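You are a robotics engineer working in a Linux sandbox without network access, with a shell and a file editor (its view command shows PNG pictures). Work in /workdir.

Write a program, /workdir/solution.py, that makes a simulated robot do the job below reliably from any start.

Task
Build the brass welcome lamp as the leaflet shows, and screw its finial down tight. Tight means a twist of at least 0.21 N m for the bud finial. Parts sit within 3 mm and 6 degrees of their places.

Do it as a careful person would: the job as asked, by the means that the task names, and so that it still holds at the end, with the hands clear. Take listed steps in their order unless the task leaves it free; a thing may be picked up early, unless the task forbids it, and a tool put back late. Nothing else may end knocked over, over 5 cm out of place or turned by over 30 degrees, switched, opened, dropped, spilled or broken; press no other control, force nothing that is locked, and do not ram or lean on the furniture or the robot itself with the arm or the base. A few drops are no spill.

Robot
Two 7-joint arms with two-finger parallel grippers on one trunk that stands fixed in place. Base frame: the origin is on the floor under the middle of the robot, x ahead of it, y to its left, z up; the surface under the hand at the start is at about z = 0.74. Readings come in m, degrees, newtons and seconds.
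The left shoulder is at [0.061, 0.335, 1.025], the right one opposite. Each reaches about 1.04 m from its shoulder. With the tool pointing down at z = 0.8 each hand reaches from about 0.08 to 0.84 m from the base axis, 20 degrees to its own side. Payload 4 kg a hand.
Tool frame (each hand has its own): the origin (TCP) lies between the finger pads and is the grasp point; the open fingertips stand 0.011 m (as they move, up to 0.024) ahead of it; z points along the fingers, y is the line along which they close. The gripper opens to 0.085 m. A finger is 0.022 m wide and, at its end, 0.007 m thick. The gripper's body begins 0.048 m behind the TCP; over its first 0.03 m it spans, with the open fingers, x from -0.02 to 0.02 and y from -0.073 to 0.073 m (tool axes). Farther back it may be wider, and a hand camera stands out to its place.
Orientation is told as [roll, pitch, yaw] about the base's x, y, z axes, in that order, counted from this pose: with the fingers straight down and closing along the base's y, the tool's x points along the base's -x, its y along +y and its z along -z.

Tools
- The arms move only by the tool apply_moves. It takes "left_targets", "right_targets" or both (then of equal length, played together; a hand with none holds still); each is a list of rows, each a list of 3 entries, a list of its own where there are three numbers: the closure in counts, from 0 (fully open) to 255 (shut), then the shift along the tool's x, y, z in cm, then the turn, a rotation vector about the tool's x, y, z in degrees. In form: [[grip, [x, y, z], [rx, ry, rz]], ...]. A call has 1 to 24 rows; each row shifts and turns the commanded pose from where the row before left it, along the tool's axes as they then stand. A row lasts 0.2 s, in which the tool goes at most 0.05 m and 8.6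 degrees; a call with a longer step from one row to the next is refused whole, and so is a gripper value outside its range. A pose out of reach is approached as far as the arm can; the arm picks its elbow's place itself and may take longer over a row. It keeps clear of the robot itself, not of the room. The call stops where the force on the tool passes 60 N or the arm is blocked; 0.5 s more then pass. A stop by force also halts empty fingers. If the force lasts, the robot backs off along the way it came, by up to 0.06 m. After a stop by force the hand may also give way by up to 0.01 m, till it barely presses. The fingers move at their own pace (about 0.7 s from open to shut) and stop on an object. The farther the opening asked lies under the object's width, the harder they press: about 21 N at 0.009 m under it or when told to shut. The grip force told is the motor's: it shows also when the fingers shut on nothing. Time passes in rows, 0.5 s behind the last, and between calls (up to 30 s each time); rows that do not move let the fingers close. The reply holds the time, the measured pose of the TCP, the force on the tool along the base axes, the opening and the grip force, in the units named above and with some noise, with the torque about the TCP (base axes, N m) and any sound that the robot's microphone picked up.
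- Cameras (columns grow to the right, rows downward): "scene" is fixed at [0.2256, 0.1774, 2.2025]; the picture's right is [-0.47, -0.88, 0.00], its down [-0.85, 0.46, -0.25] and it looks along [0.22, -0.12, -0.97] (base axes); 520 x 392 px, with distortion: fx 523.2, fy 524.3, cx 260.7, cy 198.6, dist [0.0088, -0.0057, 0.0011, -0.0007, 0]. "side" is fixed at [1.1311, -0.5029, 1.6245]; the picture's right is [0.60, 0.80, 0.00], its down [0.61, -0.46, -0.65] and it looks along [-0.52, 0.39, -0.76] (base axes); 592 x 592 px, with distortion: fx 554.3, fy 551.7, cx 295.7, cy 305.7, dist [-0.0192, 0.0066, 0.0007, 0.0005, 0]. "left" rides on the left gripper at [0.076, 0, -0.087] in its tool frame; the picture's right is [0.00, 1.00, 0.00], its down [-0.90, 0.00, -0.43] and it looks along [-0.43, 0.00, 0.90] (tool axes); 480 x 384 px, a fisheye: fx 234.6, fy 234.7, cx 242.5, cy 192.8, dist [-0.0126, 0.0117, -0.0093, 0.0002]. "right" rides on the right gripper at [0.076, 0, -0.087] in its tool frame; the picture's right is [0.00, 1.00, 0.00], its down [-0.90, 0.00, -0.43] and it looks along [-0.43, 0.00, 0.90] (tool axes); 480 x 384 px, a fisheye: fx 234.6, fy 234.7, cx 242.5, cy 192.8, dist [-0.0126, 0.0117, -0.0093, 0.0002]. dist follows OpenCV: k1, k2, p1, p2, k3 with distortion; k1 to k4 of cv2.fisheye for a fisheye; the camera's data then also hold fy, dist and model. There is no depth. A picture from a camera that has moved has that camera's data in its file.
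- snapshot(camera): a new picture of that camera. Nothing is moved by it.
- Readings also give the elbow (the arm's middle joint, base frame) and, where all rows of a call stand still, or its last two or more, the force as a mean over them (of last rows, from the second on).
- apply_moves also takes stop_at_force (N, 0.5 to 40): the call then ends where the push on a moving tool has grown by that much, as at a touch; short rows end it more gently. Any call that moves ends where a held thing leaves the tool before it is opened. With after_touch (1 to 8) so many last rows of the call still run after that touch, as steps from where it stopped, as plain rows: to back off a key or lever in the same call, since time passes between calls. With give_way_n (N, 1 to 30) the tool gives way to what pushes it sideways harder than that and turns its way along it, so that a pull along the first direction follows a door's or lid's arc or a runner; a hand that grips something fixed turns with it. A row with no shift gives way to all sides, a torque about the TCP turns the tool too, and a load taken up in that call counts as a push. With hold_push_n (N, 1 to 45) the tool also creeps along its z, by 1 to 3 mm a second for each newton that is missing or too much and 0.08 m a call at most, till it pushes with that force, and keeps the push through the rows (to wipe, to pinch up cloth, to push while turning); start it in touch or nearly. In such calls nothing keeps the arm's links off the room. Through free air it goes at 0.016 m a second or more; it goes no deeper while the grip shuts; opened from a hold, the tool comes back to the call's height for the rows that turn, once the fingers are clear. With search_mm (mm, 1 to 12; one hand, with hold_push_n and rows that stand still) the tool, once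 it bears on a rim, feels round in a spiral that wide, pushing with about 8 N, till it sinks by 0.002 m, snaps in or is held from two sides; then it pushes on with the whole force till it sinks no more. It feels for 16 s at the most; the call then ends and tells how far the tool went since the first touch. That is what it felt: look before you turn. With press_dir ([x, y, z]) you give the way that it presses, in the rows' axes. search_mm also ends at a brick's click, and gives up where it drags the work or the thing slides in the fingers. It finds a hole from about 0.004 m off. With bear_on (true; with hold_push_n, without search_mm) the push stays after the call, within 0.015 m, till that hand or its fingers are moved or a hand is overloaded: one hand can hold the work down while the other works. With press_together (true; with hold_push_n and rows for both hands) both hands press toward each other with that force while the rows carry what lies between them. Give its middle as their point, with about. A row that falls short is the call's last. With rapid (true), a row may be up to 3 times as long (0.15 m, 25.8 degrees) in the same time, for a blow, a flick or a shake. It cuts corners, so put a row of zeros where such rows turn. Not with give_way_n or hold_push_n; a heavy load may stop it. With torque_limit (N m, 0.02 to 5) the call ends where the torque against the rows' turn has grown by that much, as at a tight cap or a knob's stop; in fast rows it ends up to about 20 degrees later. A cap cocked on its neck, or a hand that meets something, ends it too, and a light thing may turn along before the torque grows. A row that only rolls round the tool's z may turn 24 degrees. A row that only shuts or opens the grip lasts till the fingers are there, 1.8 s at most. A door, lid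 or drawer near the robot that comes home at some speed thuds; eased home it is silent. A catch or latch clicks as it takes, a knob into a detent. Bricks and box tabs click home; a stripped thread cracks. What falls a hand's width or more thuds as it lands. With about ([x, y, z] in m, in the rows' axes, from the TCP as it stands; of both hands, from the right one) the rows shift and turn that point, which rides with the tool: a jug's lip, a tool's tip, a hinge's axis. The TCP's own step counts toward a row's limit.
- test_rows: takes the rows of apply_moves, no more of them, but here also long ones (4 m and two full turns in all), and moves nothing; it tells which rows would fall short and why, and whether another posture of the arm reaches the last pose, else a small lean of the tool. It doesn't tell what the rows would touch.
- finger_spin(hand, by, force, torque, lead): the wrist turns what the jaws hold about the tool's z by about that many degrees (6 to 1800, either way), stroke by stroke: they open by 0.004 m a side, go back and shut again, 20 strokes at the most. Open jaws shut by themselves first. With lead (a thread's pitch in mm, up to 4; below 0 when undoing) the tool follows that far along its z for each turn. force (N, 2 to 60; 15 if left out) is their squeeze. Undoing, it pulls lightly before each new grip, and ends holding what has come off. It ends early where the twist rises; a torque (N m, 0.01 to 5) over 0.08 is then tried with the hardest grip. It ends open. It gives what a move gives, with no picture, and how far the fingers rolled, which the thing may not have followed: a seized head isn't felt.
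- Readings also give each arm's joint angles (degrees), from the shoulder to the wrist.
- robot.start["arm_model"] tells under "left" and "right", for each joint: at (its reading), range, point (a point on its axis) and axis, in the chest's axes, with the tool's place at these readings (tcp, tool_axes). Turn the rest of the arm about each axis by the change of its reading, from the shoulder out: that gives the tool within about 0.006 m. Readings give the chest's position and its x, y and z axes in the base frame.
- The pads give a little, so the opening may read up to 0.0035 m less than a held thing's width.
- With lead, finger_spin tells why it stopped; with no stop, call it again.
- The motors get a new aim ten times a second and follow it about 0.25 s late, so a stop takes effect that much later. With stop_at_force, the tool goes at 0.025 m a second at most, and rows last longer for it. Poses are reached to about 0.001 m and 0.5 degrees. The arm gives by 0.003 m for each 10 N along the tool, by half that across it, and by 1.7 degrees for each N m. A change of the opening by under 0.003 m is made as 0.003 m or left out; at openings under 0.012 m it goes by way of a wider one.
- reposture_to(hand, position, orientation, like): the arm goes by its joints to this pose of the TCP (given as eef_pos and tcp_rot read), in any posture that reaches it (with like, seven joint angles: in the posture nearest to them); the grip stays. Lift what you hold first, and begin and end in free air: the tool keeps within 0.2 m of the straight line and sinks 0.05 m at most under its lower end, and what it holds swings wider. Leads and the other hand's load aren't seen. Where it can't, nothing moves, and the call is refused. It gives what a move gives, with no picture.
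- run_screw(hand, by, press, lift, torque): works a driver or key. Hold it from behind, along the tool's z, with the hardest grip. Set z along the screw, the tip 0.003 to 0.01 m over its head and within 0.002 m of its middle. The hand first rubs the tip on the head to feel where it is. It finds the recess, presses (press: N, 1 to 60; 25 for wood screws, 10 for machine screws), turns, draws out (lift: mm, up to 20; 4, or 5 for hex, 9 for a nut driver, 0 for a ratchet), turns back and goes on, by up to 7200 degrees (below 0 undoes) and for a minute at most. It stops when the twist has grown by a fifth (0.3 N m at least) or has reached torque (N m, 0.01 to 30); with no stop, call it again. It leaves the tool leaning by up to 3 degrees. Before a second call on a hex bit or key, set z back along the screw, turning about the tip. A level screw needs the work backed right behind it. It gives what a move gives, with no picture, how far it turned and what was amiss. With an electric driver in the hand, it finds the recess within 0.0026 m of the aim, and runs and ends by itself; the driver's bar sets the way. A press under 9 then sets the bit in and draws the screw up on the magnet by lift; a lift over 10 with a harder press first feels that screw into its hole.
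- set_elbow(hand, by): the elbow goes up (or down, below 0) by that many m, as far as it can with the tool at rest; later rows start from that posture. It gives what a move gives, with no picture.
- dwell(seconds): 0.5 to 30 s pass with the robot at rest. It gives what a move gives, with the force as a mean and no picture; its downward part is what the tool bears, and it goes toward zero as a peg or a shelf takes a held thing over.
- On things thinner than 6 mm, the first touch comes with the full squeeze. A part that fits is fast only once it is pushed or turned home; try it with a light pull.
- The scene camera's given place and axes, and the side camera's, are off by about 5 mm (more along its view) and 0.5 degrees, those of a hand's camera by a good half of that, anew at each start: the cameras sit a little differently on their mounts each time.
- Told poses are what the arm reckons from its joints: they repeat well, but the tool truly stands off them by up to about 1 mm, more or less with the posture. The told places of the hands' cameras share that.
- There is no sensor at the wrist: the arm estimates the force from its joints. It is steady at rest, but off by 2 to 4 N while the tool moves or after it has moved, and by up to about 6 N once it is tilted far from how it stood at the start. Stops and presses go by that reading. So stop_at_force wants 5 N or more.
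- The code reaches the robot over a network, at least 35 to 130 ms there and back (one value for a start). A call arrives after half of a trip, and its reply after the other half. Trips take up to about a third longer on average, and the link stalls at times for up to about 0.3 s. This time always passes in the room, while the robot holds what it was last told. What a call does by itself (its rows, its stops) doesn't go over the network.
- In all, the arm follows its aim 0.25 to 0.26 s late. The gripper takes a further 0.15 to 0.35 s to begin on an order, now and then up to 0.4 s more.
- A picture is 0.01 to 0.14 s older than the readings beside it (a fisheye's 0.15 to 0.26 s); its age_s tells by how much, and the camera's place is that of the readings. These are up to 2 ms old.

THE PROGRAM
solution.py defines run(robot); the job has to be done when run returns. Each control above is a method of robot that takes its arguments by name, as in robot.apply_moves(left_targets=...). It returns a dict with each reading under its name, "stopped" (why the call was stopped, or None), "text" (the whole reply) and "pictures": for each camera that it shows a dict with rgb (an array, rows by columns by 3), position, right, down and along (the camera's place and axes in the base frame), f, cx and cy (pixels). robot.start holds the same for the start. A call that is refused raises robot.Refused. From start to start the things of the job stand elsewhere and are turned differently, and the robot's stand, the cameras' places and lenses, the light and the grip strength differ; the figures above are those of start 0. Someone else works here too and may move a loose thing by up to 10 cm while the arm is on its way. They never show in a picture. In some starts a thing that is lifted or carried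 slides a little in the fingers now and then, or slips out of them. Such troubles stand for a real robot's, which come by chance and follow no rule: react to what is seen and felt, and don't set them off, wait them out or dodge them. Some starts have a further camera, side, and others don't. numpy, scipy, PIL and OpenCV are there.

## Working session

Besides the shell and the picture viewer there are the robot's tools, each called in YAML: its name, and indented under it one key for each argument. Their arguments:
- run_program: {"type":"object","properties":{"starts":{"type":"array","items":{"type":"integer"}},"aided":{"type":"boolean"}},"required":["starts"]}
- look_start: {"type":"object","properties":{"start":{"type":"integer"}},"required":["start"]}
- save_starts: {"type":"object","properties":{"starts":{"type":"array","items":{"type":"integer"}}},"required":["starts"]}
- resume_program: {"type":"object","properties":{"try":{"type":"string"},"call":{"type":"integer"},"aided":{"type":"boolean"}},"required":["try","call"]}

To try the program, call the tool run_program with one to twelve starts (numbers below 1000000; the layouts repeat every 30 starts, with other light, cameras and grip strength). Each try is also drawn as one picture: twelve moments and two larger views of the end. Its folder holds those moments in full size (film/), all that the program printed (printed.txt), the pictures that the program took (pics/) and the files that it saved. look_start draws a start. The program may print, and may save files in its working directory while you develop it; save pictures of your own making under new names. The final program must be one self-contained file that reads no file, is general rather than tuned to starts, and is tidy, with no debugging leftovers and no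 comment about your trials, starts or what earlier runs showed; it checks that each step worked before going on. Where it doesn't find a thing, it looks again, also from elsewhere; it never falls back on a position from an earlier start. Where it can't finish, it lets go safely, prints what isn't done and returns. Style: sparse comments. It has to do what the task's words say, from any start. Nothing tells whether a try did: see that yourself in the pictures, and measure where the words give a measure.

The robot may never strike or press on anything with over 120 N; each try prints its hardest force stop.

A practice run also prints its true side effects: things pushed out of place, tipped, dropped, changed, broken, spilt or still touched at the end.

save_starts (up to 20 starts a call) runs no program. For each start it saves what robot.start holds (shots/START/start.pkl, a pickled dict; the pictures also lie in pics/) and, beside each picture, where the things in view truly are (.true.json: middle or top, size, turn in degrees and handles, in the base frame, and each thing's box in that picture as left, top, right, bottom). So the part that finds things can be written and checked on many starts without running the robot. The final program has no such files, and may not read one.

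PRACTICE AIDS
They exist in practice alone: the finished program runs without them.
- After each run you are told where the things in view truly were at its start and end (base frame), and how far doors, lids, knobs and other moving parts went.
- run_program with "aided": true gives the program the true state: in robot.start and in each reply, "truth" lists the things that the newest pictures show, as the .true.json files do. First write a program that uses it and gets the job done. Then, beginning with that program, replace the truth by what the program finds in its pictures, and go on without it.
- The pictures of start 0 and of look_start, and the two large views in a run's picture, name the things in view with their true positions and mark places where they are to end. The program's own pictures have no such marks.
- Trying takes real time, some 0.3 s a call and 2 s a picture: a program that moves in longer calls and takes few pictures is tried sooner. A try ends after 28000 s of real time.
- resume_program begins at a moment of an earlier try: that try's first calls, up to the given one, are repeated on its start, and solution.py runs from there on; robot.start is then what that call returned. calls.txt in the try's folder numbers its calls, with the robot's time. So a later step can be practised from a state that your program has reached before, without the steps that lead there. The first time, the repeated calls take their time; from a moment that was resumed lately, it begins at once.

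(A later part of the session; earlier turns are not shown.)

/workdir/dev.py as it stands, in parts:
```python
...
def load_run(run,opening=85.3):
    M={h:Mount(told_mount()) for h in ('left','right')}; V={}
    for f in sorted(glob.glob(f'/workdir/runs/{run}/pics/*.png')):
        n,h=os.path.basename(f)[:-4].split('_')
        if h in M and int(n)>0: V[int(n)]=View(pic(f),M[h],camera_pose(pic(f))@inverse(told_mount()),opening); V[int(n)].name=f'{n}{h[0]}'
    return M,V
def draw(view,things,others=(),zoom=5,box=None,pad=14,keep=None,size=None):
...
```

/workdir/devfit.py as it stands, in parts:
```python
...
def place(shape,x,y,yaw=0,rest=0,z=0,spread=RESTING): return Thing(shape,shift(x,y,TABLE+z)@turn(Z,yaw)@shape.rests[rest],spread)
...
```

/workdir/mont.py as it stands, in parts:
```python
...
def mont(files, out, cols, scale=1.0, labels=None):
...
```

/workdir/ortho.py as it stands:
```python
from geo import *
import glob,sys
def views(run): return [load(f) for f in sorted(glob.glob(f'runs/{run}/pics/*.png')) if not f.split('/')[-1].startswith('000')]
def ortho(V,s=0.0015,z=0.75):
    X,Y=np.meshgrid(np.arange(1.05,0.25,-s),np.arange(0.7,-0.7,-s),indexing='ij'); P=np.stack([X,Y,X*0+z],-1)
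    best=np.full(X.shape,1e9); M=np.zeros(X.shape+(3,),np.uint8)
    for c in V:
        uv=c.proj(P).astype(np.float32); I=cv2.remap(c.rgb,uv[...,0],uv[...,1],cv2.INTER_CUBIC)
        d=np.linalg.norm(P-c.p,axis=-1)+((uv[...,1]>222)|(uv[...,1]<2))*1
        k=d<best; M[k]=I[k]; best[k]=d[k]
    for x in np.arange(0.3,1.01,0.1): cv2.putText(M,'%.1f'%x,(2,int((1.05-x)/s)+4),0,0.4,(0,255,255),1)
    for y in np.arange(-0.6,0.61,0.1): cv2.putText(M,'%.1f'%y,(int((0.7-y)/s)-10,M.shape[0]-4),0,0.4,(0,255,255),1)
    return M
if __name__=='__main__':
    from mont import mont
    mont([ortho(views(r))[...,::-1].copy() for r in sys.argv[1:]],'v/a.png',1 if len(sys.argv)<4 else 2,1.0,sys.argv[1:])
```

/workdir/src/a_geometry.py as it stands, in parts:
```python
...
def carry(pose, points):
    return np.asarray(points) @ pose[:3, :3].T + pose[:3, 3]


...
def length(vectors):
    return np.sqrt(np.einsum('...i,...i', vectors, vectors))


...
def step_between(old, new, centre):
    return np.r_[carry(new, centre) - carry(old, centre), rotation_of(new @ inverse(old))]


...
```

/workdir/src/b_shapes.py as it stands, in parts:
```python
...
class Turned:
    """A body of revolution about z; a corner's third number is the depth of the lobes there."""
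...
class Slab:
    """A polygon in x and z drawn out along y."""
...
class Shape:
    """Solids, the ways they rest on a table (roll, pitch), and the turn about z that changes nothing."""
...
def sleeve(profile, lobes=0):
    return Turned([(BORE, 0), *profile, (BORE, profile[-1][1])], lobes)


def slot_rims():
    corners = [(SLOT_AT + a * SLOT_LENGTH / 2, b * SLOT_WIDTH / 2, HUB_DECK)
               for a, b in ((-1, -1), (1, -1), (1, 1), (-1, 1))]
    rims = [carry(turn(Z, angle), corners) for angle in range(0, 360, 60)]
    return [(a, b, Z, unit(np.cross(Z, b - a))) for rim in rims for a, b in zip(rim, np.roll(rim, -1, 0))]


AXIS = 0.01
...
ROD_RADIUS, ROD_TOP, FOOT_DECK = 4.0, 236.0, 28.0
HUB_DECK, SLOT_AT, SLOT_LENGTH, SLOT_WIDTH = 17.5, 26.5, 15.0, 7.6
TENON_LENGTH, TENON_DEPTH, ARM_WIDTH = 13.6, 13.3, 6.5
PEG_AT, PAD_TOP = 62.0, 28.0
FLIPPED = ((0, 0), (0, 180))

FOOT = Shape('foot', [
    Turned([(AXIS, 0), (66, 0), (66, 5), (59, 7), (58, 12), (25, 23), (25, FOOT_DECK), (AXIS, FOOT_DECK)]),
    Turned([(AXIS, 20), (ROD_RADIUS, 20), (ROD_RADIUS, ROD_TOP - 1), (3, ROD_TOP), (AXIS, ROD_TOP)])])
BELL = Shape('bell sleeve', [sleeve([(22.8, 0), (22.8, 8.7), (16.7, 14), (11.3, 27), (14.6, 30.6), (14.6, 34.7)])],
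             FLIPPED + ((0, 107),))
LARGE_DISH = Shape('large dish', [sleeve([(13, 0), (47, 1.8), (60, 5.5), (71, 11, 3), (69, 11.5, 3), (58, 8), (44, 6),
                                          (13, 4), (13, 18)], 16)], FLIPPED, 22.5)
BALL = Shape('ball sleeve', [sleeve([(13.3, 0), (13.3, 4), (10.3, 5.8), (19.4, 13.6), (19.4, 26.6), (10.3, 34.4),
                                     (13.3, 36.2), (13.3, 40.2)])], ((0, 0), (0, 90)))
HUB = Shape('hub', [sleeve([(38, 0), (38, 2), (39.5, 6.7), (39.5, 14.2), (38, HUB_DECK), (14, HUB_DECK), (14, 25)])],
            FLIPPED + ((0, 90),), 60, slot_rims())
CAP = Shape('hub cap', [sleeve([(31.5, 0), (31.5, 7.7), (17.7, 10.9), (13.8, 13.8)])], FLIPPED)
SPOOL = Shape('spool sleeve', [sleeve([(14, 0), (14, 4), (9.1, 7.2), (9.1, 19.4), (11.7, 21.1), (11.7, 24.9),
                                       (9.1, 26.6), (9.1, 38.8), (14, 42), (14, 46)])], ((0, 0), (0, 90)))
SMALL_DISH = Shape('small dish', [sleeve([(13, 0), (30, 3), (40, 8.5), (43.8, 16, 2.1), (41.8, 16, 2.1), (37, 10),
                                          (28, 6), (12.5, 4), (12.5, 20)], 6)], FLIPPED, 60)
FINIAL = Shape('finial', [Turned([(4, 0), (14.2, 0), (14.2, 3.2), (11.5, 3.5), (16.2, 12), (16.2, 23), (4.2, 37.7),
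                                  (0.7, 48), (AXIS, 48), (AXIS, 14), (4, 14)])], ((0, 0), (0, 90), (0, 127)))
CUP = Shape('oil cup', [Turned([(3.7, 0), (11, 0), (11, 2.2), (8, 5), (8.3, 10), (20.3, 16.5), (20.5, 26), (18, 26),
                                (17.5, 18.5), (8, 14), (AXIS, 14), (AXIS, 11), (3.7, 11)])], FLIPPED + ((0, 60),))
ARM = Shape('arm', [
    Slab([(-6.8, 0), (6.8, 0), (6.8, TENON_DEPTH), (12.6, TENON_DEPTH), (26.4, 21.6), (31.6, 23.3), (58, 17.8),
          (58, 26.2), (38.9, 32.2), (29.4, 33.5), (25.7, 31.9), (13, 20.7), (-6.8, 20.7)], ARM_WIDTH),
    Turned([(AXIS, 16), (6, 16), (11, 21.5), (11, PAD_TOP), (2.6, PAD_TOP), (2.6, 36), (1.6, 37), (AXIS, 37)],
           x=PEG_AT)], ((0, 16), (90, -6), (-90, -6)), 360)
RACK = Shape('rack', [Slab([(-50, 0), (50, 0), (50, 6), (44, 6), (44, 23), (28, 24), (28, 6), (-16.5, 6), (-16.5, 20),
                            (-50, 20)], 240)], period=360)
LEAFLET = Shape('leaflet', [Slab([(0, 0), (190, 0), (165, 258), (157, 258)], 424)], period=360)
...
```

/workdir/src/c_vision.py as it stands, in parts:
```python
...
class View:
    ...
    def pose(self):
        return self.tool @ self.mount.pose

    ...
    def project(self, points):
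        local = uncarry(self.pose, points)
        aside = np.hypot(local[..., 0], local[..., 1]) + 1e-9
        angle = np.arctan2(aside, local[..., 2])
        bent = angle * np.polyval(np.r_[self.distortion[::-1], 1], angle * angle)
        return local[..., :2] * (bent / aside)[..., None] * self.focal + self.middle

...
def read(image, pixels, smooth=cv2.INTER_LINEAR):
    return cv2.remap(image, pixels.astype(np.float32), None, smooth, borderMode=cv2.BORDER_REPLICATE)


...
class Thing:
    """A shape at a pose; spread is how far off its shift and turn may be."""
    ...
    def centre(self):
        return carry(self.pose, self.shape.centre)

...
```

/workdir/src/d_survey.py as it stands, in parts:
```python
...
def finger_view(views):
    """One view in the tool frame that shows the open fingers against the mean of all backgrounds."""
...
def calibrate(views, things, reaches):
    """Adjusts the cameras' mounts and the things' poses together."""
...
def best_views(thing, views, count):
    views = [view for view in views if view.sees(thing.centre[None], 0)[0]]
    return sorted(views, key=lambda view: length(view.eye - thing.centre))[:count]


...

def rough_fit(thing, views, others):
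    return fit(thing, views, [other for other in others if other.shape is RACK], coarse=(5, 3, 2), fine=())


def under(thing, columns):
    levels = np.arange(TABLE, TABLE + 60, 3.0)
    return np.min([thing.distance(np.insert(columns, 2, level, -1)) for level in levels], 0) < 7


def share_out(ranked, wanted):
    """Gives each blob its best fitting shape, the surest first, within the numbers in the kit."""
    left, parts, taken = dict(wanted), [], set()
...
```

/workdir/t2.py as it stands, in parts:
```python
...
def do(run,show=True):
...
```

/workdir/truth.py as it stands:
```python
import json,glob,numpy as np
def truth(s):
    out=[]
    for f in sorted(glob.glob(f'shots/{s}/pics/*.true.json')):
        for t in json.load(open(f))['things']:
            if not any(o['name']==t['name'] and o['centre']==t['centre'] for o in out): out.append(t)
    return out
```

View /workdir/v/a.png

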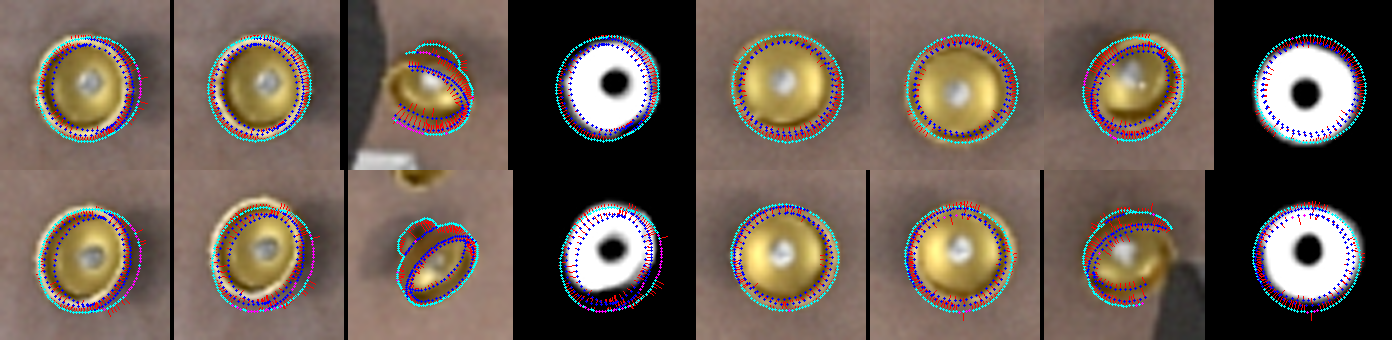

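```bash
cd /workdir; python3 - <<'E'
s=open('src/b_shapes.py').read()
a=s.index("FOOT = Shape('foot'"); b=s.index("RACK = Shape(")
s=s[:a]+'''FOOT = Shape('foot', [
    Turned([(AXIS, 0), (65.7, 0), (65.7, 4.8), (58.5, 7.9), (57.5, 15), (25, 22.7), (25, FOOT_DECK), (AXIS, FOOT_DECK)]),
    Turned([(AXIS, 20), (ROD_RADIUS, 20), (ROD_RADIUS, ROD_TOP - 1), (3, ROD_TOP), (AXIS, ROD_TOP)])])
BELL = Shape('bell sleeve', [sleeve([(22.5, 0), (22.8, 8.4), (16.6, 14.5), (11.6, 27.2), (14.6, 31), (14.8, 35)])],
             FLIPPED + ((0, 107),))
LARGE_DISH = Shape('large dish', [sleeve([(13, 0), (47, 0.8), (60, 4.3), (70.5, 11.2, 2.9), (68.9, 11.5, 2.9), (58, 7),
                                          (44, 3.5), (13, 3), (13, 18)], 16)], FLIPPED, 22.5)
BALL = Shape('ball sleeve', [sleeve([(13, 0), (13, 4), (10.1, 6), (19.2, 13.6), (19.2, 26.4), (10.1, 34), (13, 36),
                                     (13, 40)])], ((0, 0), (0, 90)))
HUB = Shape('hub', [sleeve([(37, 0), (37, 2), (39, 7), (39, 14), (37.7, HUB_DECK), (13.8, HUB_DECK), (13.8, 25)])],
            FLIPPED + ((0, 90),), 60, slot_rims())
CAP = Shape('hub cap', [sleeve([(31.3, 0), (31.5, 7.6), (17.5, 10.8), (13.8, 14)])], FLIPPED)
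SPOOL = Shape('spool sleeve', [sleeve([(14, 0), (14, 4), (9, 7.2), (9, 19.4), (11.7, 21), (11.7, 24.6), (9, 26.2),
                                       (9, 38.4), (14, 41.6), (14, 45.6)])], ((0, 0), (0, 90)))
SMALL_DISH = Shape('small dish', [sleeve([(13, 0), (31, 1.5), (40.5, 7), (44.3, 14.6, 2.1), (43, 14.8, 2.1), (38, 9),
                                          (28, 4.5), (13, 3.5), (13, 19.7)], 6)], FLIPPED, 60)
FINIAL = Shape('finial', [Turned([(4, 0), (14, 0), (14, 3.2), (10.8, 3.4), (16.1, 12), (15.8, 22.8), (4, 37.5),
                                  (0.7, 48), (AXIS, 48), (AXIS, 14), (4, 14)])], ((0, 0), (0, 90), (0, 127)))
CUP = Shape('oil cup', [Turned([(3.7, 0), (10.8, 0), (10.8, 2.5), (7.8, 5.5), (8.5, 9.8), (18, 15.4), (19.4, 26),
                                (17.7, 26), (16.5, 17), (8, 14), (AXIS, 14), (AXIS, 11), (3.7, 11)])],
            FLIPPED + ((0, 60),))
ARM = Shape('arm', [
    Slab([(-6.8, 0), (6.8, 0), (6.8, TENON_DEPTH), (12.6, TENON_DEPTH), (26.4, 21.6), (31.6, 23.4), (58, 17.9),
          (58, 26), (39, 32), (29.4, 33.3), (25.9, 31.8), (13, 20.6), (-6.8, 20.6)], ARM_WIDTH),
    Turned([(AXIS, 16.3), (5.5, 16.5), (10.2, 23), (11, PAD_TOP), (2.6, PAD_TOP), (2.4, 36), (1.5, 37), (AXIS, 37)],
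           x=PEG_AT)], ((0, 16), (90, -6), (-90, -6)), 360)
'''+s[b:]
s=s.replace("13.6, 13.3, 6.5","13.6, 13.5, 6.6").replace("PEG_AT, PAD_TOP = 62.0","PEG_AT, PAD_TOP = 62.2")
open('src/b_shapes.py','w').write(s)
s=open('src/d_survey.py').read()
s=s.replace('''def rough_fit(thing, views, others):
    return fit(thing, views, [other for other in others if other.shape is RACK], coarse=(5, 3, 2), fine=())
''','''def rough_fit(thing, views, others):
    """How likely the thing is what the views show: by its outline, its wick or lack of one, and the way it lies."""
    score = fit(thing, views, [other for other in others if other.shape is RACK], coarse=(5, 3, 2), fine=())
    upright = thing.pose[2, 2] > 0.9
    if thing.shape in (CUP, BALL, BELL, FINIAL, SPOOL):
        wick = np.r_[thing.centre[:2], TABLE + 19]
        bare = [read(view.maps, view.project(wick[None, None]))[0, 0] for view in views[:3]]
        if (thing.shape is CUP and upright) != (np.median([brass < 0.6 and light > 60 for light, _, brass in bare]) > 0):
            score *= 0.75
    return score * (1.0 if upright or thing.shape in (FINIAL, ARM) else 0.88)
''')
open('src/d_survey.py','w').write(s)
E
python3 t2.py 011_start{1,3,4,5,6,7,8,9,2} 2>&1 | grep -v mount | cut -c1-330
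```

```text
011_start1 20 t 2.3 14.9 1.8 [ 331. -669.] [1027.  528.] [('leaflet', array([818., -39.]), 0), ('rack', array([ 532., -386.]), 177)]
  bad [('oil cup', 0, 'oil cup', [-0.4, 0.1, -3.4]), ('oil cup', 0, 'finial', [8.1, -2.5, 1.6])] missing ['oil cup'] low [('small dish', 0.64), ('oil cup', 0.64), ('hub', 0.64), ('arm', 0.64), ('spool sleeve', 0.6), ('hub cap', 0.6), ('ball sleeve', 0.55)] odd []
011_start3 20 t 2.4 14.3 1.7 [ 331. -570.] [1027.  630.] [('leaflet', array([782., -51.]), -2), ('rack', array([ 505., -249.]), -179)]
  bad [] missing ['oil cup'] low [('oil cup', 0.62), ('oil cup', 0.6)] odd []
011_start4 18 t 2.3 12.0 1.3 [ 280. -474.] [1000.  687.] [('leaflet', array([755., 176.]), 4), ('rack', array([ 441., -160.]), 0)]
  bad [('lamp foot', 0, 'bell sleeve', [-142.3, 33.5, -101.4]), ('lamp arm', 16, 'arm', [-82.8, 33.7, -0.9]), ('oil cup', 0, 'oil cup', [-0.6, -1.6, -2.8]), ('oil cup', 0, 'oil cup', [-0.1, 0.5, -3.0]), ('oil cup', 0, 'finial', [8.6, 1.6, 0.1]), ('oil cup', 0, 'oil cup', [0.1, -0.4, -3.5])] missing ['foot', 'arm', 'oil cup'] low
011_start5 20 t 2.1 13.3 1.8 [ 280. -618.] [979. 579.] [('leaflet', array([750., -92.]), 0), ('rack', array([ 437., -312.]), 0)]
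  bad [('oil cup', 0, 'finial', [-4.0, -8.1, 3.4]), ('oil cup', 0, 'oil cup', [-1.2, 0.6, -3.4])] missing ['oil cup'] low [('foot', 0.63), ('ball sleeve', 0.59), ('oil cup', 0.58), ('oil cup', 0.57), ('bell sleeve', 0.55), ('arm', 0.55), ('finial', 0.55), ('arm', 0.53), ('arm', 0.52), ('arm', 0.52), ('arm', 0.5), ('oil cup', 0.5
011_start6 20 t 2.2 12.8 1.8 [ 331. -567.] [1027.  630.] [('leaflet', array([809.,   3.]), 2), ('rack', array([ 490., -260.]), 0)]
  bad [('oil cup', 0, 'finial', [9.4, -2.7, 4.0])] missing ['oil cup'] low [('arm', 0.65), ('finial', 0.64), ('oil cup', 0.62), ('oil cup', 0.59)] odd []
011_start7 20 t 2.1 13.9 1.6 [ 283. -618.] [976. 579.] [('leaflet', array([739., -15.]), -2), ('rack', array([ 438., -311.]), 0)]
  bad [('oil cup', 0, 'finial', [9.0, -1.8, 2.3])] missing ['oil cup'] low [('large dish', 0.64), ('oil cup', 0.63), ('hub', 0.62), ('spool sleeve', 0.59), ('hub cap', 0.57), ('ball sleeve', 0.56)] odd []
011_start8 20 t 2.1 13.7 1.6 [ 382. -519.] [1057.  675.] [('leaflet', array([837.,  77.]), 8), ('rack', array([ 540., -211.]), 0)]
  bad [('oil cup', 0, 'finial', [7.8, -1.3, 1.2])] missing ['oil cup'] low [('oil cup', 0.63), ('oil cup', 0.61), ('oil cup', 0.58), ('oil cup', 0.57)] odd []
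011_start9 20 t 2.2 13.8 1.8 [ 331. -570.] [1024.  627.] [('leaflet', array([798.,  44.]), -4), ('rack', array([ 491., -262.]), 0)]
  bad [('oil cup', 0, 'finial', [9.4, -0.2, 2.3]), ('lamp arm', 16, 'arm', [1.3, -0.1, 2.8])] missing ['oil cup'] low [('ball sleeve', 0.65), ('oil cup', 0.64), ('arm', 0.62), ('arm', 0.61), ('oil cup', 0.59), ('oil cup', 0.59), ('oil cup', 0.55)] odd []
011_start2 20 t 2.3 13.2 1.5 [ 331. -621.] [1027.  579.] [('leaflet', array([789., -98.]), -2), ('rack', array([ 491., -311.]), 0)]
  bad [('oil cup', 0, 'finial', [9.3, 3.5, -0.2]), ('oil cup', 0, 'oil cup', [-0.5, -0.6, -3.2])] missing ['oil cup'] low [('oil cup', 0.63), ('oil cup', 0.62), ('oil cup', 0.59)] odd []
```

```bash
cd /workdir; python3 - <<'E'
s=open('src/d_survey.py').read()
a=s.index("def rough_fit"); b=s.index("def under(")
s=s[:a]+'''def rough_fit(thing, views, others):
    """How likely the thing is what the views show: by its outline, the way it lies and, for a cup, its wick."""
    score = fit(thing, views, [other for other in others if other.shape is RACK], coarse=(5, 3, 2), fine=())
    upright = thing.pose[2, 2] > 0.9
    if thing.shape is CUP and upright:
        wick = [read(view.maps, view.project(carry(thing.pose, [[19 * Z]])))[0, 0] for view in views[:3]]
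        score *= 1.3 if np.median([brass < 0.6 and light > 60 for light, _, brass in wick]) else 0.75
    return score * (1.0 if thing.shape is ARM or (thing.shape is FINIAL) != upright else 0.88)


'''+s[b:]
open('src/d_survey.py','w').write(s)
E
cat > t6.py <<'E'
from t2 import *
M,V,F,P=do('011_start4')
ims=[]
f=place(FOOT,514,159); vs=best_views(f,V,6); print(rough_fit(f,vs,[]))
a=[place(ARM,*np.array(c['centre'][:2])*1000) for c in truth(4) if 'arm' in c['name']]; a=max(a,key=lambda t:min(length(t.centre-p.centre) for p in P)); print(a.centre)
for v in (vs[0],vs[2],best_views(a,V,6)[0],best_views(a,V,6)[1]):
    ims.append(draw(v,P+F,P+F,1,np.array([0,0,480,300])))
    ims.append(np.dstack([(v.hue[:300]*1200).clip(0,255)]*3).astype(np.uint8))
mont(ims,'v/a.png',4)
E
python3 t6.py | cut -c1-500
```

```text
011_start4 19 t 2.1 12.5 1.5 [ 280. -474.] [1000.  687.] [('leaflet', array([755., 176.]), 4), ('rack', array([ 441., -160.]), 0)]
  mount [ 0.92  3.02 -2.42 -0.16 -0.03  0.02] [ 2.93  0.41 -0.22 -0.06 -0.02  0.09] -> [-1.61  0.83  3.76  0.04 -0.18 -0.21] [ 2.98 -0.02 -1.28 -0.12 -0.1  -0.01]
  bad [('lamp foot', 0, 'bell sleeve', [-142.4, 33.5, -101.3]), ('lamp arm', 16, 'arm', [-82.9, 33.7, -0.8]), ('oil cup', 0, 'oil cup', [-0.5, -1.7, -2.6]), ('oil cup', 0, 'oil cup', [0.1, -0.4, -3.4])] missing ['foot', 'arm'] low [('arm', 0.63), ('arm', 0.56), ('hub', 0.51), ('small dish', 0.5), ('spool sleeve', 0.49), ('ball sleeve', 0.48), ('bell sleeve', 0.47), ('hub cap', 0.45), ('finial', 0.44), ('large dish', 0.39), ('arm', 0.38)] odd ['small dish']
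0.8039952526733158
[440.    28.   751.43]
```

View /workdir/v/a.png

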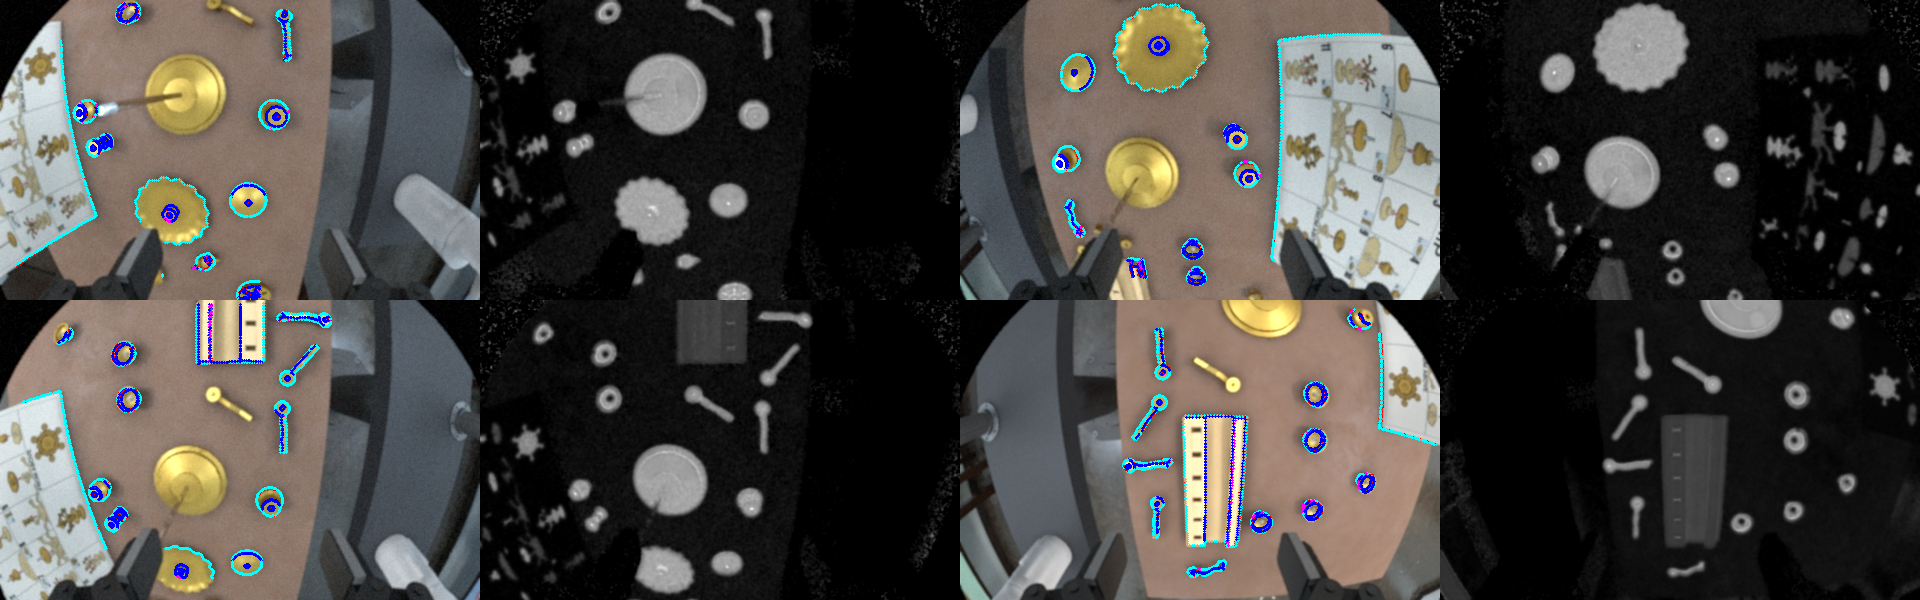

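```bash
cd /workdir; cat > t6.py <<'E'
from t2 import *
ims=[]
for run,h in (('011_start4','left'),('011_start7','left'),('011_start5','right'),('011_start2','left')):
    M,V=load_run(run); V=list(V.values()); calibrate(V,[],(14,10,6,3,2,1.5))
    vs=[v for v in V if v.mount is M[h]]; v=finger_view(vs); print(step_between(M[h].told,M[h].pose,np.zeros(3)))
    v.rgb=np.median([w.rgb for w in vs],0).astype(np.uint8); f=Thing(FINGERS,np.eye(4)); box=np.array([100,215,380,310])
    ims.append(draw(v,[f],box=box,zoom=3,keep=lambda p:p[:,2]>-22))
    m=v.maps[...,2]; v.rgb=np.dstack([((m-m[215:310,100:380].min())*60).clip(0,255)]*3).astype(np.uint8); ims.append(draw(v,[],box=box,zoom=3))
mont(ims,'v/a.png',2)
E
python3 t6.py | cut -c1-500
```

```text
[ 0.92  3.02 -2.42 -0.16 -0.03  0.02]
[ 0.48  2.41 -1.38 -0.03  0.   -0.07]
[-1.62 -4.01  4.63  0.14 -0.   -0.07]
[ 2.98 -1.91 -2.49 -0.01  0.02 -0.06]
```

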